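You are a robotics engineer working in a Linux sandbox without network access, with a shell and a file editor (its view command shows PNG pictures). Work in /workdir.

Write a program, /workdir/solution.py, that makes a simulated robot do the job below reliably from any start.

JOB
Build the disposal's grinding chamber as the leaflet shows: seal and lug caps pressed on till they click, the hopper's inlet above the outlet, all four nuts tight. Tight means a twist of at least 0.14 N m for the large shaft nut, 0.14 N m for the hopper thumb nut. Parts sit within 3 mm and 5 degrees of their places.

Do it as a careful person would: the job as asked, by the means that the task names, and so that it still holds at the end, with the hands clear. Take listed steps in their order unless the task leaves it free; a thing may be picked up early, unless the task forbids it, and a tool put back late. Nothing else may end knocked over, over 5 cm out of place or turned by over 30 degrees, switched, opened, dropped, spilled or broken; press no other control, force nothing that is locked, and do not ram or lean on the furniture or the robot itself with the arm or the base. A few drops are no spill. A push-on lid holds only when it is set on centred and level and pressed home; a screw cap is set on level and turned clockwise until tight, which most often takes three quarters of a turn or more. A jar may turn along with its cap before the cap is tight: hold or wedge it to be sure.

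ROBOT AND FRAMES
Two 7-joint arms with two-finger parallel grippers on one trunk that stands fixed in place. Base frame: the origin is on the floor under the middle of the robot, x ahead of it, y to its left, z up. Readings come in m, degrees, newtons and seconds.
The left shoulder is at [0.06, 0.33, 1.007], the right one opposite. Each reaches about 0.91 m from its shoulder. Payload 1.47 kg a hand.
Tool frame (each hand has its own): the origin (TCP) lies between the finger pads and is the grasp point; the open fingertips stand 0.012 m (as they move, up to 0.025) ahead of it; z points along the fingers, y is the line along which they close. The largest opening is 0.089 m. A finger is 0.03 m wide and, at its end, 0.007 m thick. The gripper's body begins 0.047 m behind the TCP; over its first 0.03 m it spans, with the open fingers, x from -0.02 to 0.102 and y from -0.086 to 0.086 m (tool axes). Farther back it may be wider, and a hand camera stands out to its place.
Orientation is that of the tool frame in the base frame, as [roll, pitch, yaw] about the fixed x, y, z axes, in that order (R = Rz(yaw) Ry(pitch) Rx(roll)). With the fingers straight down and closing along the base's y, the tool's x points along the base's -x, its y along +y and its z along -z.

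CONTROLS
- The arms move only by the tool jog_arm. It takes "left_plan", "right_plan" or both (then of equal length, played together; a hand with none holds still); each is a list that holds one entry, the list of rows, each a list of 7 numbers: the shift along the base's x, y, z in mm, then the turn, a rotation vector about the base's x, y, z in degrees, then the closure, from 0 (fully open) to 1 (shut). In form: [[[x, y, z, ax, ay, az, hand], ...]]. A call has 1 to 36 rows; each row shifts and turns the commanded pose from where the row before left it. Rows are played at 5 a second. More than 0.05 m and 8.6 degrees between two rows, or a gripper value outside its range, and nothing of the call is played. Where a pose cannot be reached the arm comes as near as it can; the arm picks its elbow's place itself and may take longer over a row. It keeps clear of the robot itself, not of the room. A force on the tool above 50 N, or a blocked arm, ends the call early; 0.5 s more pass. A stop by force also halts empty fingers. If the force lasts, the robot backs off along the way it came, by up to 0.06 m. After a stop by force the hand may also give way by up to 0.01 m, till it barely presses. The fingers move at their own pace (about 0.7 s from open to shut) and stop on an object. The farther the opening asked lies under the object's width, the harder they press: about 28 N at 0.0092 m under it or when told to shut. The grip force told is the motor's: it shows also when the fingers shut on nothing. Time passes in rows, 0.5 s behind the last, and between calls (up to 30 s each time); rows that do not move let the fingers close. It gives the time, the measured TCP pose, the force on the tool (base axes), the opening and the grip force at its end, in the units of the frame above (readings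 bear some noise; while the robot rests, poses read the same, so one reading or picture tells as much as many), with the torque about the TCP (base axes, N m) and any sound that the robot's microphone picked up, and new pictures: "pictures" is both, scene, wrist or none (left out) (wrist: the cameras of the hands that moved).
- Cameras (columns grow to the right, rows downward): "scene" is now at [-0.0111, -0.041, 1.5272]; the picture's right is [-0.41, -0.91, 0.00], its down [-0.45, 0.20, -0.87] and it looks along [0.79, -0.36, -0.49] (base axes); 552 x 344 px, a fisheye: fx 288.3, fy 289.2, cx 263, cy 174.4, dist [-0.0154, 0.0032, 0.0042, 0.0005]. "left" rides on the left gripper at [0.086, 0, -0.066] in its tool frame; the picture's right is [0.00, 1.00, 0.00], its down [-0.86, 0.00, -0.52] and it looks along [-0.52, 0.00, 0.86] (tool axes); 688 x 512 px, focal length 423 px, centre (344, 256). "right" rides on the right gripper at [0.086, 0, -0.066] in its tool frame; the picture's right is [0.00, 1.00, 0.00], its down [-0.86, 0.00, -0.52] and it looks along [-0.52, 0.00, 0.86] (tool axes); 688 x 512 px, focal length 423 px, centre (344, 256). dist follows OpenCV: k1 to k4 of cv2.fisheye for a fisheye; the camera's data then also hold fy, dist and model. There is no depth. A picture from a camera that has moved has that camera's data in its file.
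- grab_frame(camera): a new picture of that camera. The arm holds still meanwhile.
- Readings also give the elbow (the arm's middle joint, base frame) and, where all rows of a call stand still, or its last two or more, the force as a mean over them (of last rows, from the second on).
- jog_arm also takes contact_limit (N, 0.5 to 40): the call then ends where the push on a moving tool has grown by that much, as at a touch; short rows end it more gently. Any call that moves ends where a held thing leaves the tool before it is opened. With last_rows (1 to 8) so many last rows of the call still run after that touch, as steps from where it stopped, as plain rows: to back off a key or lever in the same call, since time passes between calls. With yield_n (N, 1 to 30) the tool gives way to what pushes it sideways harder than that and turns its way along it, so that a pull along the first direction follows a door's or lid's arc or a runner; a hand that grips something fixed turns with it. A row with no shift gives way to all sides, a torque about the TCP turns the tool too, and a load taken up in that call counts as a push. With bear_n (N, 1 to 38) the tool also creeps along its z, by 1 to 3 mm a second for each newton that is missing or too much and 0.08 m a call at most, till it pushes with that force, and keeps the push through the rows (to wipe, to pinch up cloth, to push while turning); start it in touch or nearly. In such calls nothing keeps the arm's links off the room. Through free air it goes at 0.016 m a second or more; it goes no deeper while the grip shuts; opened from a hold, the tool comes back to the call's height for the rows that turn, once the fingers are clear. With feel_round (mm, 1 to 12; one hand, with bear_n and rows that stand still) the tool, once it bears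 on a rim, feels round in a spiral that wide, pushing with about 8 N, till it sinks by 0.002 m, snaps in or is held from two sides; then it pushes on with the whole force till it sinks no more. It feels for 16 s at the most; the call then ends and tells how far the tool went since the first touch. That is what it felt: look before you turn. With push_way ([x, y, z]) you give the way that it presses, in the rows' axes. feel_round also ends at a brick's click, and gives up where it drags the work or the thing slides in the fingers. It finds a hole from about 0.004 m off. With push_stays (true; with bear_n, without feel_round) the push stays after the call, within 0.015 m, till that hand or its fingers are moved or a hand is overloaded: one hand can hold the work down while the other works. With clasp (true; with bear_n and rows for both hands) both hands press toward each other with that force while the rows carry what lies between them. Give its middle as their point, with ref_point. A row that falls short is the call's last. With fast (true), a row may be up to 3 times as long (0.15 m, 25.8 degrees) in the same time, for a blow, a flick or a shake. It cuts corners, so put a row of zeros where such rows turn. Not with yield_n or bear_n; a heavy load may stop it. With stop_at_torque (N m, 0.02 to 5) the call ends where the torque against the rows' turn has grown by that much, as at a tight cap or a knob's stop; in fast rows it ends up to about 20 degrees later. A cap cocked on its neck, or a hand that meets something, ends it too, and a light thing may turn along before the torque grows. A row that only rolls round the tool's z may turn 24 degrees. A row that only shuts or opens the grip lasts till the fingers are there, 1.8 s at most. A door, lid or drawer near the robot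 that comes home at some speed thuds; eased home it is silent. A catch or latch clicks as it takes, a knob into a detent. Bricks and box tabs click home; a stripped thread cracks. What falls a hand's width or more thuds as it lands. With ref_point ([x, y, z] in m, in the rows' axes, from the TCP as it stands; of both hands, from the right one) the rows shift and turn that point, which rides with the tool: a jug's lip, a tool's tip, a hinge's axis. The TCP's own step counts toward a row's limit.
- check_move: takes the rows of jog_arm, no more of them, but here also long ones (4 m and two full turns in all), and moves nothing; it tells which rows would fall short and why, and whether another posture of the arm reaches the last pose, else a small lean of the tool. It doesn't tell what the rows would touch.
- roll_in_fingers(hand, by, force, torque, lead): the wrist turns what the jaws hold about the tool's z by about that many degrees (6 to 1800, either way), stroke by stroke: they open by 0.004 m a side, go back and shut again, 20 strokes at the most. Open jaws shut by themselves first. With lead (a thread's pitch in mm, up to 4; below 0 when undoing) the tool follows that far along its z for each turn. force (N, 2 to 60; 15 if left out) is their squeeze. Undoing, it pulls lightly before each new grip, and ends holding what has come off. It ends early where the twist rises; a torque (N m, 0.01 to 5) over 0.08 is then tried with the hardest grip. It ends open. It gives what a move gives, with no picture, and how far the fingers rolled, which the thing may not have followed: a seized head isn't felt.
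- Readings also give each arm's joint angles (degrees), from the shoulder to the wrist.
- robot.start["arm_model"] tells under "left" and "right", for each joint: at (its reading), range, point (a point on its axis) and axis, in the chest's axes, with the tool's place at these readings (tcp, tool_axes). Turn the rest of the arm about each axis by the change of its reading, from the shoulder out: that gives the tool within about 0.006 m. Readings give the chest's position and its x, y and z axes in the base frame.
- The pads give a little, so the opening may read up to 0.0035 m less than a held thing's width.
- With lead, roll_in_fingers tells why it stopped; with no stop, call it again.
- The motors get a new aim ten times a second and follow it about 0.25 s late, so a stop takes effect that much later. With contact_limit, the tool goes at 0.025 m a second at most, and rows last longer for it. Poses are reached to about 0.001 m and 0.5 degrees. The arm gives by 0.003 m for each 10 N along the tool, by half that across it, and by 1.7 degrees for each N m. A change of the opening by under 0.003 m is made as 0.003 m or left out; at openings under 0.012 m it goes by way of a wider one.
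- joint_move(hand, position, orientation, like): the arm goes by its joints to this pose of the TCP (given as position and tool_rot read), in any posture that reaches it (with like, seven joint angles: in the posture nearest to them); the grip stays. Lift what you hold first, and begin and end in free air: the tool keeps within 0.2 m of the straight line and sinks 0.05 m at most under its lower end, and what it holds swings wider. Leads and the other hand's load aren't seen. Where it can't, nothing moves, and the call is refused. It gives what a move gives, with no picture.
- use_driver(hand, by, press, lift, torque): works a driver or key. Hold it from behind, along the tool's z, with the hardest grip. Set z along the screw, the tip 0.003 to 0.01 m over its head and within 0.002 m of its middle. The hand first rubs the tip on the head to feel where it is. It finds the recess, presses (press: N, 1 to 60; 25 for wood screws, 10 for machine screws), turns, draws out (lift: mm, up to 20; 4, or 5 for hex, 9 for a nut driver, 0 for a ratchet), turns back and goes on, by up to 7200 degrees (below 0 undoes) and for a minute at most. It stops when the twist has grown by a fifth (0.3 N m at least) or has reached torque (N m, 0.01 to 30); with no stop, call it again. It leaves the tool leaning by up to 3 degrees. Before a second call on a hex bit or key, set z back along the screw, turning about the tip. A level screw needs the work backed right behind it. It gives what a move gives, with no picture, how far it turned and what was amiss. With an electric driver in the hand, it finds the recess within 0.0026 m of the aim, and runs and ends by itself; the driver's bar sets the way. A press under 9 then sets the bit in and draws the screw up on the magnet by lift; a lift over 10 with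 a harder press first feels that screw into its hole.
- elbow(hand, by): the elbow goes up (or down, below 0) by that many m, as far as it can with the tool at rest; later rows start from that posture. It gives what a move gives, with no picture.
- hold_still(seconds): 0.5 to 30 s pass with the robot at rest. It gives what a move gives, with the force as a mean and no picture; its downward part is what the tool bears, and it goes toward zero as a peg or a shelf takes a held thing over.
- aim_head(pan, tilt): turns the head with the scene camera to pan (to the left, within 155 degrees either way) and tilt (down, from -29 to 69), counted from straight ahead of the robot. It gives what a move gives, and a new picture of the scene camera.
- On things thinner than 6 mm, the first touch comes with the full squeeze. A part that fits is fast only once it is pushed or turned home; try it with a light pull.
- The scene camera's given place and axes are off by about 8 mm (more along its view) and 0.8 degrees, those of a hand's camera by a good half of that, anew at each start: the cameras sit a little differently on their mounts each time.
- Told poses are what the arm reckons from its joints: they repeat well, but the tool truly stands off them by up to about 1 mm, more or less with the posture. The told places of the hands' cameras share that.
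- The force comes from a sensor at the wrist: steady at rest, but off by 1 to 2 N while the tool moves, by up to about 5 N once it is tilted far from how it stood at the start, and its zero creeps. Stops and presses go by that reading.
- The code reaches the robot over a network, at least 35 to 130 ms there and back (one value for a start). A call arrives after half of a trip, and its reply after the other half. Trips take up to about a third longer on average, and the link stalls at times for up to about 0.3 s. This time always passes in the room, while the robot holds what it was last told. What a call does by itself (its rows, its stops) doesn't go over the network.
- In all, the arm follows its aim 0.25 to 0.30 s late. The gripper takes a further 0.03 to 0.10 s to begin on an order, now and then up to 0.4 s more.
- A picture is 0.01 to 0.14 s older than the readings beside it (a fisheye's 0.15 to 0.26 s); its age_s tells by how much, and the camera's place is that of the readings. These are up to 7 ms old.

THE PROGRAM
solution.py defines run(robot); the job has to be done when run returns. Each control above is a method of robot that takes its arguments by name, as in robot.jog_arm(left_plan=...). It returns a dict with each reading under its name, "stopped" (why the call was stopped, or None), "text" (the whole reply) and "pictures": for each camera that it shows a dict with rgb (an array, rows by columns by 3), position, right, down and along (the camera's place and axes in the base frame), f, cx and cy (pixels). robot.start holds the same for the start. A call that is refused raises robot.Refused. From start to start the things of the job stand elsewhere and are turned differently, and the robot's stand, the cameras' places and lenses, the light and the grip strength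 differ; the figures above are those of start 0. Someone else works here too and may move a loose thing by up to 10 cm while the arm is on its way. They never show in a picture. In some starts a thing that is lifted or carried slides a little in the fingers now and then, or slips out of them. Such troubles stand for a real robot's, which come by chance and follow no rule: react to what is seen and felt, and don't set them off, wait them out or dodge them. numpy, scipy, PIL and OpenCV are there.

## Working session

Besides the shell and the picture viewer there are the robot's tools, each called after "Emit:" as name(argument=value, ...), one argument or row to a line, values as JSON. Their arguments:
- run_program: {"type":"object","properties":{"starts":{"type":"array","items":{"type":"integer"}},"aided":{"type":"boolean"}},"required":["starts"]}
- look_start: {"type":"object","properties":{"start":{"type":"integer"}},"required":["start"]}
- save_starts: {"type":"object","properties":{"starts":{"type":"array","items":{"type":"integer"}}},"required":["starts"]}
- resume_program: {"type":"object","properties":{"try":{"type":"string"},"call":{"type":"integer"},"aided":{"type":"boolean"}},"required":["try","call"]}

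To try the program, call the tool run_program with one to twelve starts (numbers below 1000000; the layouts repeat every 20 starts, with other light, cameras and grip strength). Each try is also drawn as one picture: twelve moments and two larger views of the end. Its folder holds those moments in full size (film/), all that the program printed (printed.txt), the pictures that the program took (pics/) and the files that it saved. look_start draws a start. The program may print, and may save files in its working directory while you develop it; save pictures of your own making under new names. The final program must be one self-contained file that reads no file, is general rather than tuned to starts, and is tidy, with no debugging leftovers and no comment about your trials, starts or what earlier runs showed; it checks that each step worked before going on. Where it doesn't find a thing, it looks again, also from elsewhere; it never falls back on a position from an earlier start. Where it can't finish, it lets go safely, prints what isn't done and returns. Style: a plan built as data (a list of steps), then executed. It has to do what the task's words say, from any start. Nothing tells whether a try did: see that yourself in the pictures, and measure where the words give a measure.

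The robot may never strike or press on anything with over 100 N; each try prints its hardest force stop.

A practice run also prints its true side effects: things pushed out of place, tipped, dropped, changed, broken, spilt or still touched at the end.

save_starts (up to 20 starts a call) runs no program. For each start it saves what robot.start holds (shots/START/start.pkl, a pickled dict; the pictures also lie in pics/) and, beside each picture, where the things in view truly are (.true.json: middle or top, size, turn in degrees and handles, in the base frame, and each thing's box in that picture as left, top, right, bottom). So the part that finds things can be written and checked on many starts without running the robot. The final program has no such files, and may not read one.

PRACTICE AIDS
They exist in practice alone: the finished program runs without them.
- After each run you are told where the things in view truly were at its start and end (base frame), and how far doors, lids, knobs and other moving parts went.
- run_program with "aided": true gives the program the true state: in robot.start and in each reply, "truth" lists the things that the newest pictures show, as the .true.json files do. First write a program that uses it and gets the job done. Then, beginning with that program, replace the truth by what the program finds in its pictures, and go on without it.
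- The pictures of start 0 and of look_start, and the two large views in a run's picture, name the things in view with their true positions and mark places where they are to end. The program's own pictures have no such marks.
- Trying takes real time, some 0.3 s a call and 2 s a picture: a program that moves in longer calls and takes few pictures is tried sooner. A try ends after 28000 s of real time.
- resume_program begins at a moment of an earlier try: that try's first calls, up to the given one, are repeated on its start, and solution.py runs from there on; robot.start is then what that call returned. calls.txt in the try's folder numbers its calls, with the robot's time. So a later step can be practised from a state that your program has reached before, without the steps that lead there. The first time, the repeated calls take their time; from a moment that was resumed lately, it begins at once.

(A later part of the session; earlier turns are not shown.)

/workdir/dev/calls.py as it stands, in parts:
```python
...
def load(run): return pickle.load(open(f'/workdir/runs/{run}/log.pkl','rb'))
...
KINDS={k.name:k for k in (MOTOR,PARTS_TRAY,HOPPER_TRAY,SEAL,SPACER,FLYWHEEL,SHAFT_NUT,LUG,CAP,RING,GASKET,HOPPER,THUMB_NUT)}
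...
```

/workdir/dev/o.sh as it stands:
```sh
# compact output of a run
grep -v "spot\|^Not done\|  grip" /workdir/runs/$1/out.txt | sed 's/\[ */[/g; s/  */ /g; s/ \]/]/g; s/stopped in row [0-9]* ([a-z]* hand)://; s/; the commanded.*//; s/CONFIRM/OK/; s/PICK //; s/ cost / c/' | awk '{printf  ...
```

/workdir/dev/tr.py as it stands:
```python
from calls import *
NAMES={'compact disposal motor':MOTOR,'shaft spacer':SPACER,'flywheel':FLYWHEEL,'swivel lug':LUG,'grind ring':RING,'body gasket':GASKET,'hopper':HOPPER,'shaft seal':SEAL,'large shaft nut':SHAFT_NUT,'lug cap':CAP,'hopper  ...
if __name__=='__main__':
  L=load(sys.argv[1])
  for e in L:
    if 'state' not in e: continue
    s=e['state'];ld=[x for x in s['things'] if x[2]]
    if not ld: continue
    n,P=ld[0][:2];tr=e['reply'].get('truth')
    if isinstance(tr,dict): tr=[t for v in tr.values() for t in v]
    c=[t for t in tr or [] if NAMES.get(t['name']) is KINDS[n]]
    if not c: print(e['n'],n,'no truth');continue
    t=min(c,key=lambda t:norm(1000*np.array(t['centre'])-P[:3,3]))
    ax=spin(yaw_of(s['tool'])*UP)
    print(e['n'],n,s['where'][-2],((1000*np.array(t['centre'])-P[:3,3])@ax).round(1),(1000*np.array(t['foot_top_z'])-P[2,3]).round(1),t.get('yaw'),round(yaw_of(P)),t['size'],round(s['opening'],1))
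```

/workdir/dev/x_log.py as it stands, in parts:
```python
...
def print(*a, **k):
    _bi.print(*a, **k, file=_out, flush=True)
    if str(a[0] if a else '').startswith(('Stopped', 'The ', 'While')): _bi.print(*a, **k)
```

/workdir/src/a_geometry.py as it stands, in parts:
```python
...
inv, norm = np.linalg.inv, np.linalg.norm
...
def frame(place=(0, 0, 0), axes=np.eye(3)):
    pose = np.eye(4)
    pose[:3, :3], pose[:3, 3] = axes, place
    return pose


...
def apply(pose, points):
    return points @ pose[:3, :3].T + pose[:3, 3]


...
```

```bash
cd /workdir/dev && sh o.sh 028_start41 500 | sed -n 5,8p; python3 calls.py 028_start41 84 125 | sed 's/  */ /g;s/stopped in row [0-9]* (right hand)//;s/; the comm[a-z ]*//' | cut -c1-200; for n in 43 45 57; do echo == $n; sh o.sh 028_start$n 700 | sed -n '/^#14/,/^#15/p' | cut -c1-600; done
```

```text
#3@83 #4@83 shaft seal right c0.4 lean 0 az 0 88.6; firm [0. 0. 0.] 0.2 0.82; firm [-0.6 0.1 0.] 0.5 0.87; firm [-1. 0. -0.] 0.0 0.85; track motor [0.1 -0.1 0.2] 0.0 0.79; down [0.5 0.3 7.6] 0; press 0 True 9.5 2
While fitting a shaft seal:  the held thing left the tool; track motor [0. 0. 0.2] -0.0 0.86; OK [0. -0. -1.7] 0.0 0.86; track motor [0.3 -0. -1.2] -0.0 0.78; press 0 False 8.9 1; press 5 False 9.3 1; press 10 False 9.2 3
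While fitting a shaft seal: it does not click.; track motor [-0.1 -0. 0.2] 0.0 0.87; OK [-0. 0. -1.9] 0.0 0.86; track motor [0.3 -0. -1.1] -0.1 0.78; press 0 False 9.5 1; press 5 False 9.6 1; press 10 False 9.5 2
While fitting a shaft seal: it does not click.; track motor [0. -0. 0.2] -0.0 0.86; OK [-0. -0. -1.6] -0.0 0.85; track motor [0.2 -0.5 -1.3] 0.0 0.77; press 0 False 9.8 0; press 5 False 9.4 5; press 10 False 9.4 4
84 170 jog_a l 2 [ 0. 0. 42. 0. 0. 0.] -> [380.5 278.9 971. ] az-9 w88.8 F [ 0. 0. -0.2] M0.01 
85 171 joint l -> [ 300.2 410.4 1069.5] az0 w88.8 F [0.2 0.2 0. ] M0.01 
86 173 joint r -> [ 288.5 -225.1 967.6] az0 w88.8 F [0. 0.1 0. ] M0.01 
87 174 jog_a r 1 [0. 0. 0. 0. 0. 0.] -> [ 288.5 -225.1 967.7] az0 w45.6 F [0. 0.2 0.2] M0.01 
90 178 jog_a r 8 [ -0.3 -0.3 -158.1 0. -0.1 -0.1] -> [ 288.3 -225. 809.1] az0 w45.6 F [-0.2 -0.3 0. ] M0.01 
91 180 jog_a r 5 [ -0.1 -0.4 -18.2 0.1 -0.2 -0.1] {'contact_limit': 4.0} -> [ 289. -225.6 791.2] az-0 w45.6 F [0.1 0.1 0.2] M0.01 
94 182 jog_a r 3 [-0.5 -0.3 -9.9 -0.1 0.2 0.2] {'contact_limit': 4.0} -> [ 287.7 -226.2 780.8] az-0 w45.6 F [ 0. -0.4 0.1] M0.01 
95 184 jog_a r 6 [ 0.8 0.2 -10.7 -0.1 0.2 0.2] {'contact_limit': 4.0} -> [ 288.2 -225.7 770.7] az0 w45.6 F [ 0. -0.2 0. ] M0.01 
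96 185 jog_a r 1 [0. 0. 0. 0. 0. 0.] -> [ 288.3 -225.6 770.9] az0 w33.5 F [0.6 0. 0.7] M0.02 
100 189 jog_a r 4 [ 0. 0. 40. 0. 0. 0.] -> [ 288.6 -225.8 811.1] az0 w33.5 F [ 0.5 -0.2 -0.3] M0.01 
103 193 jog_a r 8 [ 0. 0. 172. 0. 0. 0.] -> [ 288.2 -226.7 982.9] az0 w33.5 F [ 0.1 -0.3 -0.2] M0.01 
104 195 joint r -> [445.1 -23.4 982.5] az42 w33.5 F [-0.1 -0.2 0. ] M0.01 
105 196 jog_a r 2 [ -0.2 -0.2 -37.1 0.2 -0. 0. ] -> [445. -23.9 945.7] az41 w33.5 F [ 0. -0.3 -0.1] M0.01 
108 199 jog_a r 2 [ 0.7 0.4 -5.3 -0.3 -0. 0.1] -> [445.1 -23.1 940.3] az41 w33.5 F [ 0.2 -0.3 0.1] M0.01 
109 205 jog_a r 31 [ 0.2 -0.5 -55.7 0.1 -0.1 0.1] {'contact_limit': 4.0} -> [445.8 -23.2 895.2] az42 w35.9 F [-0.1 -0.3 -0.1] M0.01 : the force on the tool changed by as much as was asked
110 206 jog_a r 1 [0. 0. 0. 0. 0. 0.] -> [445.9 -23.2 895.4] az42 w44.3 F [ 0. -0.2 0. ] M0.01 
111 208 jog_a r 3 [ 0. 0. 12.8 0. 0. 0. ] -> [445.8 -23.6 908.3] az42 w44.3 F [ 0. -0.2 -0.3] M0.01 
112 209 jog_a r 1 [0. 0. 0. 0. 0. 0.] -> [445.8 -23.5 908.2] az42 w21.3 F [ 0.1 -0.2 -0.1] M0.01 
113 214 jog_a r 27 [ 0. 0. -40. 0. 0. 0.] {'contact_limit': 30} -> [446. -22.9 895.3] az42 w12.4 F [-0.6 -0.7 2.1] M0.02 : the force on the tool changed by as much as was asked: snap
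114 214 jog_a r 5 [-0.2 -0.6 12.9 0.1 0.1 0.1] -> [445. -23.3 898.3] az42 w20.5 F [ 0. -0.2 0.2] M0.01 : the held thing left the tool
116 216 jog_a r 1 [0. 0. 0. 0. 0. 0.] -> [445.1 -23.3 898.3] az42 w28.4 F [ 0.1 -0.1 0.1] M0.01 
117 221 jog_a r 21 [ 0. 0. 82.7 0. 0. 0. ] {'contact_limit': 9} -> [445. -23.5 979.9] az42 w28.4 F [ 0.2 -0.2 0. ] M0.01 
118 223 joint r -> [ 408.3 -54.1 1095. ] az39 w28.4 F [-0.1 -0.6 0. ] M0.02 
123 237 joint r -> [445. -23.7 981.3] az42 w28.4 F [-0.2 0. 0.7] M0.02 
124 238 jog_a r 1 [0. 0. 0. 0. 0. 0.] -> [444.8 -23.8 981.4] az41 w43.5 F [ 0. -0.2 0.3] M0.02 
125 239 jog_a r 2 [ 0.2 -0.1 -35.6 0.2 0.1 0.1] -> [445.1 -24.5 946.1] az41 w43.5 F [ 0.3 -0.2 0.1] M0.02 
== 43
#14@406 body gasket left c6.9 lean 0 az -15 171.1; firm [0. 0. 0.] 0.2 0.64; firm [0.2 -0.1 -0.] 0.3 0.59; firm [0.8 0.6 -0.] 0.6 0.43
While fitting a body gasket: the body gasket has slid in the fingers.
body gasket left c6.9 lean 0 az -15 768.4; firm [0. 0. 0.] 0.1 0.66; firm [-0.1 -0.1 0.] 0.1 0.67; firm [0.1 0.2 -0.] 0.3 0.54; track ring [-0.1 1.7 0.7] -0.0 0.63; down [-0.3 -0.6 48.6] 0; again [-0.7 -0.2 30.7] 2
While fitting a body gasket: the body gasket has slipped out of the fingers.; track ring [0.7 -1.3 0.1] -0.0 0.68; OK [0.2 0.1 -2.6] -0.0 1.6 0.5
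#15@483 track motor [-0.6 1.4 0.7] 0.1 0.6
== 45
#14@421 body gasket left c7.5 lean 0 az -15 162.4; firm [0. 0. 0.] 0.3 0.78; firm [-0.2 0.1 0.] 0.1 0.83
While fitting a body gasket:  the held thing left the tool
body gasket left c7.6 lean 0 az -15 754.0; firm [0. 0. 0.] 0.5 0.8; firm [0.3 -0. -0.] 0.2 0.79
While fitting a body gasket: stopped (left hand): the held thing left the tool; track ring [0.1 -0. 0.1] -0.0 0.86; OK [0.2 0.2 16.1] 0.0 0.8 0.77
#15@480 track motor [-0.1 2. -0.3] 0.0 0.85
== 57
#14@519 body gasket left c6.7 lean 0 az 0 170.7; firm [0. 0. 0.] 0.3 0.7; firm [0.1 0.1 -0.] 0.1 0.77
While fitting a body gasket: stopped (left hand): the held thing left the tool; track ring [0. 0.3 0.2] 0.0 0.67; OK [0. -0.3 16.3] 0.0 2.2 0.58
#15@549 hopper left c26.1 lean 20 az -1 972.9; firm [0. 0. 0.] 0.4 0.86; firm [-0.1 -0.2 -0.] 0.3 0.76; track motor [0.3 1.1 0.5] -0.2 0.8
```

```bash
cd /workdir/dev && f(){ python3 calls.py $1 $2 $3 | sed 's/  */ /g;s/stopped in row [0-9]* ([a-z]* hand)//;s/; the comm[a-z ]*//;s/the force on the tool changed by as much as was asked/TOUCH/' | cut -c1-170; }; f 028_start43 460 483; echo; f 028_start45 430 480; echo; f 028_start57 530 549; for n in 43 45 57; do python3 tr.py 028_start$n | grep gasket | sed 's/  */ /g'; done
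```

```text
461 787 jog_a l 4 [ 0. 0. 40. 0. 0. 0.] -> [626.2 200.2 821.5] az-15 w10.4 F [ 0.4 -0.3 -1. ] M0.00 
464 790 jog_a l 8 [ 0. 0. 166.7 0. 0. 0. ] -> [627.1 200. 988.6] az-15 w10.4 F [ 0.2 -0.4 -0.7] M0.00 
465 792 joint l -> [ 560.5 -120.4 987.8] az-52 w10.4 F [ 0. -0.3 -0.4] M0.00 
466 793 jog_a l 2 [ 7.9 -6.3 -38.4 0.2 -0.2 -0. ] -> [ 569.2 -126.3 949.7] az-52 w10.4 F [ 0.7 -0.2 -0.6] M0.00 
469 796 jog_a l 2 [-0.6 1.1 -4.4 0.1 0.3 -0.1] -> [ 568.7 -125.6 944.2] az-52 w10.4 F [-0.1 0.4 -1. ] M0.01 
470 796 jog_a l 14 [ -0.2 0.7 -24.3 0.1 -0.2 -0. ] {'contact_limit': 4.0} -> [ 568.3 -125.3 939.8] az-52 w0.0 F [-0.5 -1. 0.4] M0.00 : the held thing left the tool
471 799 jog_a l 11 [ 0. 0. -19.6 0. 0. 0. ] {'contact_limit': 6} -> [ 568. -125. 921.9] az-52 w0.0 F [-0.5 0.6 2.2] M0.00 
472 802 jog_a l 10 [ 0. 0. 28.3 0. 0. 0. ] {'contact_limit': 9} -> [ 568. -125.2 947.8] az-52 w0.0 F [ 0.5 -0.1 -0.6] M-0.01 
476 805 jog_a l 1 [0. 0. 0. 0. 0. 0.] -> [ 568. -125.2 947.7] az-52 w8.0 F [ 0.5 -0.1 -0.6] M-0.01 
477 808 jog_a l 13 [-7.4 6.7 48.8 0. 0. 0. ] {'contact_limit': 9} -> [ 560.5 -119.2 996.9] az-52 w8.0 F [ 0.2 0. -0.6] M0.00 
478 811 joint l -> [ 299.6 409.8 1070.5] az-0 w8.0 F [ 0.1 -0.2 -0.2] M0.00 
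479 813 joint r -> [ 569.8 -109.3 1094.9] az23 w14.8 F [ 0. -0.7 -0.9] M0.03 

432 708 jog_a l 3 [ -0.4 0.3 -11.3 -0.2 -0.1 0.2] {'contact_limit': 4.0} -> [605.2 138.4 788.5] az-15 w20.4 F [ 0.4 0.1 -0.2] M0.01 
433 710 jog_a l 5 [-0.1 -1. -8.7 -0.1 0.3 0.2] {'contact_limit': 4.0} -> [604.9 137.3 779.8] az-15 w20.4 F [ 0.4 -0.1 0. ] M0.01 
434 711 jog_a l 1 [0. 0. 0. 0. 0. 0.] -> [605. 137.3 779.8] az-15 w10.8 F [ 0.4 0.2 -0.3] M0.00 
438 715 jog_a l 4 [ 0. 0. 40. 0. 0. 0.] -> [604.8 137.2 819.6] az-15 w10.8 F [ 0.3 -0.1 -0.9] M0.01 
441 717 jog_a l 8 [ 0. 0. 167.7 0. 0. 0. ] -> [605.4 136.5 899.1] az-15 w0.0 F [ 0.2 0. -0.4] M0.02 : the held thing left the tool
443 719 jog_a l 1 [0. 0. 0. 0. 0. 0.] -> [605.4 136.4 899.1] az-15 w8.0 F [ 0.2 -0.1 -0.3] M0.02 
444 724 jog_a l 22 [ 0. 0. 84. 0. 0. 0.] {'contact_limit': 9} -> [605. 136.8 983.2] az-15 w8.0 F [ 0.2 0.1 -0.4] M0.02 
445 726 joint l -> [ 299.3 409.9 1070.3] az-0 w8.0 F [ 0.3 0.1 -0.3] M0.02 
446 728 joint r -> [ 572.9 -136.1 1095.2] az20 w14.8 F [0.1 0.4 0.5] M-0.03 
449 751 joint r -> [ 300.5 -339.4 1070.7] az-0 w14.8 F [0.6 0.8 0.4] M-0.02 
450 753 joint l -> [ 574.4 203.6 1065.8] az-14 w8.0 F [ 0.2 0. -0.2] M0.01 
453 756 joint l -> [596.2 121.8 983. ] az-15 w8.0 F [ 0.3 0.2 -0.1] M0.02 
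454 757 jog_a l 1 [0. 0. 0. 0. 0. 0.] -> [596.2 121.9 983.1] az-15 w20.8 F [ 0.2 0.2 -0.2] M0.01 
457 761 jog_a l 8 [ -0.2 -0. -162.7 -0.1 -0.1 -0.2] -> [595.4 122.2 819.9] az-15 w20.8 F [ 0.5 0.2 -0.2] M0.01 
458 763 jog_a l 6 [ 0.6 -0.3 -20.9 -0.1 0.1 0.3] {'contact_limit': 4.0} -> [596.7 121.5 799.7] az-15 w20.8 F [0.2 0.1 0. ] M0.02 
461 765 jog_a l 3 [ -1.1 0.5 -11.4 0.4 -0. -0.2] {'contact_limit': 4.0} -> [595.3 122.4 788.7] az-15 w20.8 F [0.2 0.3 0.1] M0.02 
462 767 jog_a l 5 [ 0.4 -0.5 -8.8 -0.1 0.1 -0.2] {'contact_limit': 4.0} -> [595.7 122.3 778.6] az-15 w20.8 F [ 0.4 0.1 -0.1] M0.02 
463 768 jog_a l 1 [0. 0. 0. 0. 0. 0.] -> [596. 122.2 779.7] az-15 w10.4 F [ 0.2 0. -0.2] M0.02 
467 771 jog_a l 4 [ 0. 0. 40. 0. 0. 0.] -> [595.6 121.4 819.3] az-15 w10.4 F [ 0.2 0.1 -0.5] M0.03 
470 775 jog_a l 8 [ 0. 0. 167.4 0. 0. 0. ] -> [596. 122.1 986.1] az-15 w10.4 F [ 0.4 0.1 -0.7] M0.02 
471 777 joint l -> [ 560.3 -128.8 986. ] az-83 w0.0 F [0.4 0. 0. ] M0.02 stopped (left hand): the held thing left the tool
473 779 jog_a l 1 [0. 0. 0. 0. 0. 0.] -> [ 560.4 -128.6 986. ] az-83 w8.0 F [ 0.3 -0.1 -0.1] M0.02 
474 783 jog_a l 14 [-14.7 13.5 50.2 0. 0. 0. ] {'contact_limit': 9} -> [ 545.2 -114.3 1036.7] az-83 w8.0 F [ 0.1 -0.1 0. ] M0.02 
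475 786 joint l -> [ 299.4 410.3 1070.5] az-0 w8.0 F [ 0. 0.2 -0.2] M0.02 
476 787 joint r -> [ 573.4 -136.7 1095. ] az21 w14.8 F [0.1 0.6 0.7] M-0.05 

530 953 jog_a l 3 [ -0. -0.1 -10.6 -0.1 0. 0. ] {'contact_limit': 4.0} -> [683.4 330.3 788.4] az-0 w20.9 F [ 0.1 -0.2 0.6] M-0.01 
531 955 jog_a l 5 [ 0.3 0.2 -8.3 0.4 -0. 0.1] {'contact_limit': 4.0} -> [684.1 330.5 779.7] az0 w20.9 F [ 0.3 -0.2 0.8] M-0.01 
532 956 jog_a l 1 [0. 0. 0. 0. 0. 0.] -> [684.1 330.4 779.9] az-0 w10.8 F [ 0.4 -0.1 0.8] M-0.02 
536 960 jog_a l 4 [ 0. 0. 40. 0. 0. 0.] -> [683.6 330.9 819.8] az0 w10.8 F [ 0.2 0.3 -0.3] M-0.01 
539 963 jog_a l 8 [ 0. 0. 166.7 0. 0. 0. ] -> [683.7 330.8 986.2] az0 w10.8 F [ 0.5 -0.4 -0.4] M-0.01 
540 965 joint l -> [640.7 3.5 987. ] az-33 w0.0 F [-0.3 -1.2 0.1] M-0.02 stopped (left hand): the held thing left the tool
542 967 jog_a l 1 [0. 0. 0. 0. 0. 0.] -> [643. 7. 986.9] az-32 w7.9 F [ 0.3 -0.1 0.2] M-0.01 
543 970 jog_a l 13 [-8.7 4.8 49. 0. 0. 0. ] {'contact_limit': 9} -> [ 633.8 12.5 1035.6] az-32 w7.9 F [0.4 0. 0.1] M-0.02 
544 973 joint l -> [ 300.2 409.9 1069.2] az0 w7.9 F [0.2 0.4 0.5] M-0.01 
545 976 joint r -> [ 561. -79.8 1094.9] az26 w14.7 F [-0.2 0. 0.4] M0.00 
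422 body gasket fetch [-0.1 -0.7 3.2] [-0.8 7.2] -95.0 -60 [0.128, 0.128, 0.008] 10.4
425 body gasket fetch [0.3 0.2 3.3] [-0.7 7.3] -95.0 -60 [0.128, 0.128, 0.008] 10.4
430 body gasket put_on [ 0.1 -0.6 1.1] [-5.9 8.1] -132.0 -97 [0.128, 0.128, 0.008] 10.4
460 body gasket fetch [ 0.3 -0.3 3.4] [-0.6 7.4] -95.0 -60 [0.128, 0.128, 0.008] 10.4
463 body gasket fetch [ 0.5 -0. 3.9] [-0.1 7.9] -95.0 -60 [0.128, 0.128, 0.008] 10.4
468 body gasket put_on [0.6 0.3 3.4] [-1.6 7.4] -132.0 -97 [0.128, 0.128, 0.008] 10.4
474 body gasket put_on [ 6.1 13.1 -24.6] [-68.6 20.4] -129.0 -97 [0.128, 0.128, 0.008] 0.0
437 body gasket fetch [ 0.6 -0.7 4.8] [0.8 8.8] -93.0 60 [0.128, 0.128, 0.008] 10.8
440 body gasket fetch [ 0.2 -0.5 4.3] [0.3 8.3] -93.0 60 [0.128, 0.128, 0.008] 10.8
466 body gasket fetch [-0.1 -0.8 4.2] [0.2 8.2] -97.0 60 [0.128, 0.128, 0.008] 10.4
469 body gasket fetch [ 0.8 -0.1 4.4] [-0.6 8.4] -97.0 60 [0.128, 0.128, 0.008] 10.4
535 body gasket fetch [-0.1 -0. 4.3] [0.3 8.3] -91.0 120 [0.128, 0.128, 0.008] 10.8
538 body gasket fetch [ 0.3 -1.1 4.5] [0.5 8.5] -91.0 120 [0.128, 0.128, 0.008] 10.8
```

```bash
cd /workdir/dev && cat > sl.py <<'E'
from tr import *
def tool(o,h): return frame(1000*np.array(o[h+'_position']),Rotation.from_euler('xyz',o[h+'_tool_rot'],degrees=True).as_matrix())
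def truth(o):
    tr=o.get('truth')
    return [t for v in tr.values() for t in v] if isinstance(tr,dict) else tr or []
if __name__=='__main__':
 for r in sorted(glob.glob('/workdir/runs/%s_*/log.pkl'%sys.argv[1])):
  run=r.split('/')[-2];L=load(run);first=None;out=[];N=0
  for e in L:
    if 'reply' in e and 'left the tool' in (e['reply'].get('stopped') or ''): out.append(f"LEFT {first and first[0].split()[-1]}@{e['n']}+{e['reply']['clock']-(first[2] if first else 0):.0f}s")
    if 'state' not in e: continue
    s=e['state'];ld=[x for x in s['things'] if x[2]]
    if not ld: first=None;continue
    n,P=ld[0][:2];c=[t for t in truth(e['reply']) if NAMES.get(t['name']) is KINDS[n]]
    if not c: continue
    t=min(c,key=lambda t:norm(1000*np.array(t['centre'])-P[:3,3]));p=apply(inv(s['tool']),1000*np.array(t['centre']))
    if not first: first=(n,p,e['reply']['clock']);N+=1;seen=p
    elif norm(p-seen)>1.9 and s['opening']>2: out.append(f"{n.split()[-1]}@{e['n']}{s['where'][-2][:3]}{(p-seen).round().astype(int).tolist()}t{t.get('tilt')}");seen=p
  print(run,N,*out)
E
python3 sl.py '02[3-8]' | sed 's/, /,/g'
```

```text
Traceback (most recent call last):
  File "/workdir/dev/sl.py", line 17, in <module>
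    if not first: first=(n,p,e['reply']['clock']);N+=1;seen=p
                             ~~~~~~~~~~^^^^^^^^^
KeyError: 'clock'
```

```bash
cd /workdir/dev && sed -i "s/first=(n,p,e\['reply'\]\['clock'\])/first=(n,p,clock)/; s/^    if 'state' not in e: continue/    clock=e.get('reply',{}).get('clock',clock)\n    if 'state' not in e: continue/; s/first=None;out=\[\]/first=None;clock=0;out=[]/" sl.py; python3 sl.py '02[3-8]' | sed 's/, /,/g'
```

```text
023_start0 10
023_start1 14
023_start10 14 nut@620put[1,2,0]t0
023_start11 2
023_start14 3 LEFT flywheel@162+2s
023_start2 8 LEFT None@94+163s
023_start3 14 LEFT None@604+1231s
023_start4 12
023_start5 15 LEFT flywheel@148+2s gasket@420put[1,0,3]t2
023_start7 0
023_start8 0
023_start9 14
024_start10 0
024_start22 0
024_start24 0
024_start26 0
024_start29 0
024_start3 0
024_start32 0
024_start33 0
024_start34 0
024_start36 0
024_start7 0
024_start8 0
025_start40 0
025_start42 15
025_start44 11
025_start47 9
025_start48 14
025_start51 14
025_start52 15
025_start53 4 LEFT flywheel@181+2s flywheel@213put[-2,0,5]t0
025_start54 15 lug@257put[2,2,0]t0 nut@695put[0,2,-1]t1
025_start55 11 cap@344put[-2,0,-3]t15
025_start56 14
025_start57 12 LEFT None@111+210s ring@398put[0,0,3]t1
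028_start40 15 LEFT lug@254+2s
028_start41 1 LEFT seal@114+27s
028_start43 16 gasket@430put[0,0,2]t2 LEFT gasket@470+12s hopper@510put[2,0,3]t2
028_start44 16
028_start45 16 nut@200put[2,1,0]t1 ring@378put[0,0,4]t2 LEFT gasket@441+4s LEFT gasket@471+7s hopper@726put[2,0,0]t2
028_start46 14
028_start47 14 lug@251put[1,-2,1]t0 lug@281put[1,-2,1]t0 nut@487put[1,2,0]t0
028_start49 17
028_start50 18
028_start53 15 hopper@444put[-2,-1,-1]t0 LEFT nut@473+2s
028_start55 15
028_start57 20 LEFT None@111+221s LEFT lug@252+2s cap@378put[0,0,-2]t0 cap@444put[2,1,-3]t19 LEFT gasket@540+7s hopper@650put[-1,0,4]t1
```

```bash
cd /workdir/runs && for r in 025_start42 025_start44 025_start48 025_start51 025_start52 025_start54 025_start55 025_start56 025_start57 028_start* 023_start5 023_start1 023_start9; do echo -n "$r: "; grep -A8 "PICK body gasket" $r/out.txt | grep "grip" | awk '{printf "g %s %s | ", $2,$3}'; grep -A8 "PICK grind" $r/out.txt | grep "grip" | awk '{printf "r %s %s | ", $2,$3}'; grep -A8 "PICK hopper" $r/out.txt | grep "grip" | awk '{printf "h %s %s | ", $2,$3}'; echo; done; cd ../dev; sh o.sh 028_start49 300 | sed -n '/^#13/,/^#14/p'; sh o.sh 028_start50 300 | sed -n '/^#13/,/^#14/p'; python3 tr.py 028_start50 | grep ring | sed 's/  */ /g'
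```

```text
025_start42: g 10.8 28.0 | r 5.9 27.5 | r 5.9 27.5 | h 82.1 27.6 | 
025_start44: g 10.8 28.0 | r 5.9 27.7 | h 82.1 28.1 | 
025_start48: g 10.6 27.3 | r 5.9 27.6 | h 81.8 28.0 | 
025_start51: g 10.9 28.3 | r 5.9 27.5 | h 81.9 28.7 | 
025_start52: g 10.9 27.1 | r 6.1 26.3 | r 6.1 26.6 | h 84.8 26.9 | 
025_start54: g 10.4 28.6 | r 5.6 27.4 | h 82.1 27.8 | h 84.7 27.9 | 
025_start55: g 10.7 27.8 | r 6.1 27.6 | 
025_start56: g 10.7 27.8 | r 6.1 27.9 | h 81.9 28.1 | 
025_start57: g 10.8 28.5 | r 5.9 27.4 | r 5.9 28.0 | h 84.7 27.6 | 
028_start40: g 10.8 27.8 | r 6.0 27.2 | h 84.9 28.1 | 
028_start41: 
028_start43: g 10.4 27.9 | g 10.4 28.1 | r 6.0 27.6 | h 84.8 28.0 | h 84.8 28.1 | h 84.8 28.2 | h 84.8 28.1 | h 84.8 28.1 | 
028_start44: g 10.8 27.0 | r 5.9 28.0 | h 82.1 28.5 | h 84.8 27.5 | h 82.1 27.6 | 
028_start45: g 10.8 28.1 | g 10.4 28.1 | r 6.0 27.0 | r 5.6 27.2 | h 82.0 27.5 | h 84.8 27.7 | h 84.8 28.0 | h 84.8 27.7 | 
028_start46: g 10.8 27.9 | r 6.0 27.6 | h 84.8 27.8 | 
028_start47: g 10.7 28.0 | r 6.1 27.8 | h 84.7 28.0 | 
028_start49: g 10.8 27.9 | r 6.1 27.4 | r 6.1 27.7 | r 6.1 26.8 | r 5.8 27.5 | h 85.0 28.3 | 
028_start50: g 10.9 27.7 | r 5.9 27.4 | r 5.9 27.5 | r 5.9 27.3 | r 5.9 27.1 | r 5.9 27.2 | h 81.9 27.9 | 
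028_start53: g 10.8 28.5 | r 6.0 27.1 | h 84.7 28.1 | 
028_start55: g 10.7 28.1 | r 6.1 27.4 | h 84.8 27.7 | 
028_start57: g 10.8 28.0 | r 5.9 27.1 | h 84.7 27.8 | h 84.7 28.3 | h 84.7 27.9 | h 84.7 27.9 | 
023_start5: g 10.8 26.7 | r 5.6 26.3 | h 82.0 27.4 | h 82.0 26.9 | h 82.5 26.9 | 
023_start1: g 10.7 28.3 | r 6.1 27.4 | h 84.7 27.6 | 
023_start9: g 10.9 26.5 | r 5.6 26.4 | h 82.2 26.5 | h 82.2 26.5 | h 82.2 26.9 | h 82.5 27.3 | 
#13@362 grind ring right c5.2 lean 0 az -60 632.6; firm [0. 0. 0.] 0.2 0.72; firm [0.4 0.1 0.] 0.4 0.86; firm [0.5 1.3 -0.] 0.9 0.61
While fitting a grind ring: the grind ring has slid in the fingers.
grind ring right c5.2 lean 0 az -60 709.3; firm [0. 0. 0.] 0.6 0.75; firm [0.1 -0.1 -0.] 0.4 0.78; firm [0.6 1.2 -0.] 0.7 0.63
While fitting a grind ring: the grind ring has slid in the fingers.
grind ring right c5.2 lean 0 az -60 781.6; firm [0. 0. 0.] 0.1 0.73; firm [0.2 0.4 -0.] 0.5 0.86; firm [0.3 1.5 -0.] 0.7 0.78
While fitting a grind ring: the grind ring has slid in the fingers.
grind ring right c5.2 lean 0 az -60 856.7; firm [0. 0. 0.] 0.3 0.78; firm [0.6 0.4 0.] 0.4 0.7; firm [0.3 1.1 -0.] 0.5 0.82; track motor [-0.1 0. -0.6] -0.0 0.85; down [0. 0.2 1.6] -2; again [0.1 0.1 1.6] -2; track motor [-0. 0.1 0.] -0.0 0.83; OK [0.2 -0.1 0.3] 0.0 0.85
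#14@499 body gasket left c7.6 lean 0 az -15 170.0; firm [0. 0. 0.] 0.4 0.73; firm [0.1 -0.1 -0.] 0.1 0.76; firm [0.4 0.1 0.] 0.3 0.73; track ring [-1. 0.2 0.6] -0.0 0.87; down [0.3 0.9 31.1] 2; track ring [0.3 -0.3 0.1] -0.0 0.84; OK [-0.9 -0.1 -0.3] 0.1 3.4 0.88
#13@356 grind ring right c4.0 lean 0 az -15 638.0; firm [0. 0. 0.] 0.2 0.94; firm [0.3 0.5 0.] 0.5 0.62
While fitting a grind ring: the grind ring has slid in the fingers.
grind ring right c4.0 lean 0 az -15 711.0; firm [0. 0. 0.] 0.2 0.95; firm [-0. 0.7 0.] 0.5 0.89; firm [0.8 1.2 -0.] 0.8 0.55
While fitting a grind ring: the grind ring has slid in the fingers.
grind ring right c4.0 lean 0 az -15 783.7; firm [0. 0. 0.] 0.2 0.95; firm [0.2 0.8 0.] 0.7 0.65
While fitting a grind ring: the grind ring has slid in the fingers.
grind ring right c4.0 lean 0 az -15 856.9; firm [0. 0. 0.] 0.1 0.95; firm [0.6 0.6 -0.] 0.6 0.78; firm [0.8 0.8 -0.] 0.6 0.58
While fitting a grind ring: the grind ring has slid in the fingers.
grind ring right c4.0 lean 0 az -15 929.0; firm [0. 0. 0.] 0.2 0.95; firm [0.1 0.6 0.] 0.7 0.89; firm [0.2 0.8 -0.] 0.5 0.76; track motor [-0.1 0. -0.4] 0.0 0.83; down [0.1 -0.2 1.3] -1; again [0.6 -0.1 1.2] 4; track motor [-0.1 0.1 -0.1] -0.0 0.8; OK [0.1 -0.2 0.3] 0.0 0.85
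#14@521 body gasket left c6.9 lean 0 az -15 178.0; firm [0. 0. 0.] 0.2 0.75; firm [-0.5 0.3 -0.] 0.2 0.79; firm [0. 0.2 0.] 0.2 0.76; track ring [0.6 -1.5 0.8] -0.0 0.89; down [-0. 0.1 32.2] -1; track ring [0.3 0.1 0.1] -0.0 0.94; OK [-0.5 -0.4 0.2] -0.1 6.3 0.84
370 grind ring fetch [ 0.2 -0.9 17.4] [-0.6 35.4] -92.0 -150 [0.108, 0.108, 0.036] 5.9
373 grind ring fetch [-0.1 -0.6 16.9] [-2.1 35.9] -92.0 -150 [0.108, 0.108, 0.036] 5.9
402 grind ring fetch [-0.2 -1.4 17.3] [-0.7 35.3] -93.0 -150 [0.108, 0.108, 0.036] 5.9
405 grind ring fetch [ 0.1 -1.4 17. ] [-2. 36.] -93.0 -150 [0.108, 0.108, 0.036] 5.9
410 grind ring put_on [-0.4 -0.8 16.9] [-2.1 34.9] -42.0 -99 [0.108, 0.108, 0.036] 5.9
438 grind ring fetch [ 0.6 -0.6 17.3] [-0.7 35.3] -93.0 -150 [0.108, 0.108, 0.036] 5.9
441 grind ring fetch [-0.3 -1.8 16.9] [-2.1 35.9] -93.0 -150 [0.108, 0.108, 0.036] 5.9
470 grind ring fetch [-0.1 -0.6 17.4] [-0.6 35.4] -92.0 -150 [0.108, 0.108, 0.036] 5.9
473 grind ring fetch [ 0. -1.1 17.1] [-1.9 35.1] -92.0 -150 [0.108, 0.108, 0.036] 5.9
478 grind ring put_on [-1. -0.7 16.7] [-1.3 34.7] -41.0 -99 [0.108, 0.108, 0.036] 5.9
506 grind ring fetch [-0.3 -0.7 17.4] [-0.6 35.4] -92.0 -150 [0.108, 0.108, 0.036] 5.9
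509 grind ring fetch [-0.6 -1.1 17.3] [-1.7 35.3] -92.0 -150 [0.108, 0.108, 0.036] 5.9
514 grind ring put_on [-0.6 -0.7 16.8] [-1.2 34.8] -41.0 -99 [0.108, 0.108, 0.036] 5.9
```

```bash
cd /workdir/dev && sh o.sh 028_start57 900 | sed -n '/^#10/,/^#12/p'; sh o.sh 025_start55 900 | sed -n '/^#10/,/^#11/p'; python3 tr.py 028_start57 | grep "cap\|hopper" | sed 's/  */ /g'; sh o.sh 028_start57 400 | sed -n '/^#15/,/^#16/p';  grep -h -A14 "PICK body gasket" ../runs/02[358]_*/out.txt | grep CONFIRM | sed 's/  */ /g;s/CONFIRM//' | tr '\n' ';'
```

```text
#10@319 lug cap right c1.6 lean 0 az -15 586.5; firm [0. 0. 0.] 0.0 0.79; firm [0.2 0.1 0.] 0.0 0.89; firm [-1.4 -0.2 0.] 0.1 0.92
While fitting a lug cap: the lug cap has slid in the fingers.
lug cap right c1.6 lean 0 az -15 658.4; firm [0. 0. 0.] 0.0 0.86; firm [0.2 -0.1 -0.] 0.0 0.85; firm [-2.7 -0.7 -0.] 0.1 0.72
While fitting a lug cap: the lug cap has slid in the fingers.
lug cap right c1.8 lean 0 az -15 729.2; firm [0. 0. 0.] 0.1 0.84; firm [0.1 -0.1 0.] 0.1 0.85; firm [-0.1 -0.6 0.] 0.0 0.81; track flywheel [0.4 -0.1 0.1] -0.0 0.9; down [0.5 -0.7 2.] 0; press 0 True -0.2 3; track flywheel [-0.1 0.8 0.] 2.8 0.89; OK [0. 0. -0.1] 0.0 0.9
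#11@421 lug cap right c1.5 lean 0 az -30 768.5; firm [0. 0. 0.] 0.0 0.84; firm [-0.2 -0. -0.] 0.1 0.89; firm [-0. -0.5 -0.] 0.1 0.73; track flywheel [-0.2 -0.1 0.] 0.0 0.91; down [0.7 -1.9 -1.] 0; press 0 False 0.5 3; press 5 False -0.5 3; press 10 False -0.6 4
While fitting a lug cap: it does not click.; track flywheel [-0.1 -0.4 0.1] -0.2 0.95; OK [-0.2 -0.7 2.6] 0.0 0.87; track flywheel [0.5 -0.1 -0.2] 0.2 0.89; press 0 True 1.9 2; track flywheel [-0.1 -0. -0.1] -1.0 0.9; OK [0.1 0.3 0.4] 0.0 0.91
#12@474 track motor [0.6 0.2 -0.1] -0.0 0.89; track flywheel [-0.6 -0.4 -0.] -0.1 0.95; askew [2.7 2.9 4.2]; track motor [0.1 0.3 -0.1] 0.0 0.9; track flywheel [-0.1 0.1 0.] -2.3 0.96; askew [0.4 0.9 -1.9]
#10@291 lug cap right c0.3 lean 0 az -30 505.1; firm [0. 0. 0.] 0.1 0.94; firm [-0.3 -0.4 -0.] 0.0 0.94; firm [-0.7 -0.4 -0.] 0.0 0.87; track flywheel [-0.1 0.1 -0.1] -0.1 0.92; down [-1. 0.7 3.] 1; press 0 True 0.0 2; track flywheel [0.5 0. 0.1] -2.9 0.94; OK [0.1 -0. 0.1] 0.0 0.82
#11@321 lug cap right c0.2 lean 0 az -30 542.7; firm [0. 0. 0.] 0.1 0.87; firm [0.1 0.1 0.] 0.1 0.92; firm [-0.4 0.2 -0.] 0.0 0.54
334 lug cap fetch [-0.8 0. 6.2] [ 1.2 11.2] -88.0 -15 [0.015, 0.015, 0.01] 14.7
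337 lug cap fetch [0.7 0.3 5.3] [ 0.3 10.3] -88.0 -15 [0.015, 0.015, 0.01] 14.7
342 lug cap put_on [1. 0. 7.] [ 2. 12.] 15.0 87 [0.015, 0.015, 0.01] 14.7
370 lug cap fetch [0.1 0.3 6.3] [ 1.3 11.3] -88.0 -15 [0.015, 0.015, 0.01] 14.7
373 lug cap fetch [1. 0.5 5.8] [ 0.8 10.8] -88.0 -15 [0.015, 0.015, 0.01] 14.7
378 lug cap put_on [0.6 0.9 8.8] [ 3.8 13.8] 17.0 86 [0.015, 0.015, 0.01] 14.7
406 lug cap fetch [0.7 0.2 6.4] [ 1.4 11.4] -85.0 -15 [0.015, 0.015, 0.01] 14.7
409 lug cap fetch [1.6 1. 6.3] [ 1.3 11.3] -85.0 -15 [0.015, 0.015, 0.01] 14.7
414 lug cap put_on [0.9 1. 5.9] [ 0.9 10.9] 17.0 87 [0.015, 0.015, 0.01] 14.7
436 lug cap fetch [0.8 0.3 5.4] [ 0.4 10.4] -88.0 -30 [0.015, 0.015, 0.01] 14.7
439 lug cap fetch [0.9 0.4 5.8] [ 0.8 10.8] -88.0 -30 [0.015, 0.015, 0.01] 14.7
444 lug cap put_on [3.3 0. 8.1] [ 0.1 16.1] 23.0 89 [0.015, 0.015, 0.01] 14.7
564 hopper prepare [ 9. 0.6 51.4] [ -0.6 104.4] -91.0 -91 [0.183, 0.188, 0.105] 84.7
567 hopper prepare [ 9.2 -0. 52. ] [ -1. 105.] -91.0 -91 [0.183, 0.188, 0.105] 84.7
592 hopper fetch [-4.4 -7.7 51.5] [ -0.5 104.5] -94.0 -94 [0.183, 0.188, 0.105] 84.7
595 hopper fetch [-4. -7.4 51.8] [ -0.2 104.8] -94.0 -94 [0.183, 0.188, 0.105] 84.7
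600 hopper put_on [-4.5 -6.9 52.6] [ -1.4 105.6] 85.0 85 [0.183, 0.188, 0.105] 84.7
608 hopper put_on [-5.3 -8. 52.5] [ -2.5 107.5] 86.0 86 [0.183, 0.188, 0.105] 84.7
642 hopper fetch [-6.8 -4. 51.3] [ -0.7 104.3] 145.0 145 [0.183, 0.188, 0.105] 84.7
645 hopper fetch [-7.5 -5.1 52.3] [ -0.7 104.3] 145.0 145 [0.183, 0.188, 0.105] 84.7
650 hopper put_on [-7.9 -5.7 47.5] [ -7.5 102.5] 85.0 85 [0.183, 0.188, 0.105] 84.7
684 hopper fetch [-6.8 -4.4 51.2] [ -0.8 104.2] 115.0 115 [0.183, 0.188, 0.105] 84.7
687 hopper fetch [-7. -5.2 51.4] [ -1.6 104.4] 115.0 115 [0.183, 0.188, 0.105] 84.7
692 hopper put_on [-7.4 -4.8 51.5] [ -0.5 104.5] 86.0 86 [0.183, 0.188, 0.105] 84.7
700 hopper put_on [-7.2 -5. 51.8] [ -2.2 106.8] 84.0 84 [0.183, 0.188, 0.105] 84.7
#15@549 hopper left c26.1 lean 20 az -1 972.9; firm [0. 0. 0.] 0.4 0.86; firm [-0.1 -0.2 -0.] 0.3 0.76; track motor [0.3 1.1 0.5] -0.2 0.8
hopper left c15.5 lean 5 az 116 1052.0; firm [0. 0. 0.] 0.2 0.89; firm [0.3 -0. 0.] 0.2 0.78; firm [-0.6 -0.6 -0.] 0.2 0.82; down [0. -0.5 36.] -2; again [0.1 -0.6 36.] -1; FELT [-1.9 -0.4 35.5] [0.5 -1.1 5.1]; firm [-2.6 0.1 -0.2] 1.3 0.83
While fitting a hopper: the hopper has slid in the fingers.; track motor [0.5 0.7 0.8] -0.1 0.7
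hopper left c11.6 lean 5 az 25 1168.4; firm [0. 0. 0.] 0.5 0.83; firm [0.4 -0.2 0.] 0.1 0.84; firm [-0.3 0.6 -0.] 1.3 0.44
While fitting a hopper: the hopper has slid in the fingers.; track motor [0.2 0.9 0.7] -0.2 0.69
hopper left c10.9 lean 5 az -5 1254.6; firm [0. 0. 0.] 0.2 0.84; firm [0.1 -0.2 0.] 0.1 0.85; firm [0.1 0.1 0.] 0.0 0.85; down [1. -0.7 36.1] -1; again [1. -0.8 36.] -1; FELT [1.7 -1.6 32.] [0.3 -0.8 5.]; firm [-0.9 -0.1 -0.1] 0.4 0.63; down [0.5 -0.3 0.] -2; track motor [0.4 -0.1 0.4] 0.1 0.7; OK [0.4 -0.6 0.2] -0.0 0.81
#16@706 track motor [-0.8 -0.8 -0.6] 0.1 0.8
  [-0.89 0.5 -1.07] 0.0 0.97;  [ 0.3 -0.68 -0.86] -0.0 0.96;  [-0.99 0.49 -0.77] -0.0 0.97;  [-0.36 -0.55 -1.03] -0.0 0.87;  [-0.4 -0.49 -0.9 ] -0.0 0.9;  [0.29 0.66 0.53] -0.0 0.87;  [-1. -0.61 0.68] 0.0 0.93;  [-0.1 0.7 1.2] 0.0 4.6 0.84;  [-0.6 -0.2 0.8] 0.1 5.4 0.79;  [-0.7 -0.4 -0.4] -0.1 4.8 0.82;  [-0.2 0.2 1.2] 0.1 5.3 0.79;  [-0.6 0.6 -0.1] -0.0 5.4 0.8;  [1. 0.2 1.7] -0.1 6.5 0.79;  [-0.8 -0.5 0.8] -0.0 5.1 0.79;  [-0.7 0. -0.4] -0.1 5.0 0.82;  [-0.3 0.8 -0.2] 0.0 5.7 0.77;  [-0.9 -0.2 0.6] 0.1 4.4 0.72;  [ 0.2 0.1 -2.6] -0.0 1.6 0.5;  [0.1 0. 1.2] 0.1 5.9 0.78;  [ 0.2 0.2 16.1] 0.0 0.8 0.77;  [-0.9 1.1 -0.1] -0.1 4.7 0.81;  [-1.1 0.4 0.2] -0.1 5.5 0.83;  [-0.9 -0.1 -0.3] 0.1 3.4 0.88;  [-0.5 -0.4 0.2] -0.1 6.3 0.84;  [0.6 0.1 1.3] 0.1 6.0 0.83;  [-0.3 0.9 -0.4] -0.0 4.6 0.81;  [ 0. -0.3 16.3] 0.0 2.2 0.58;
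```

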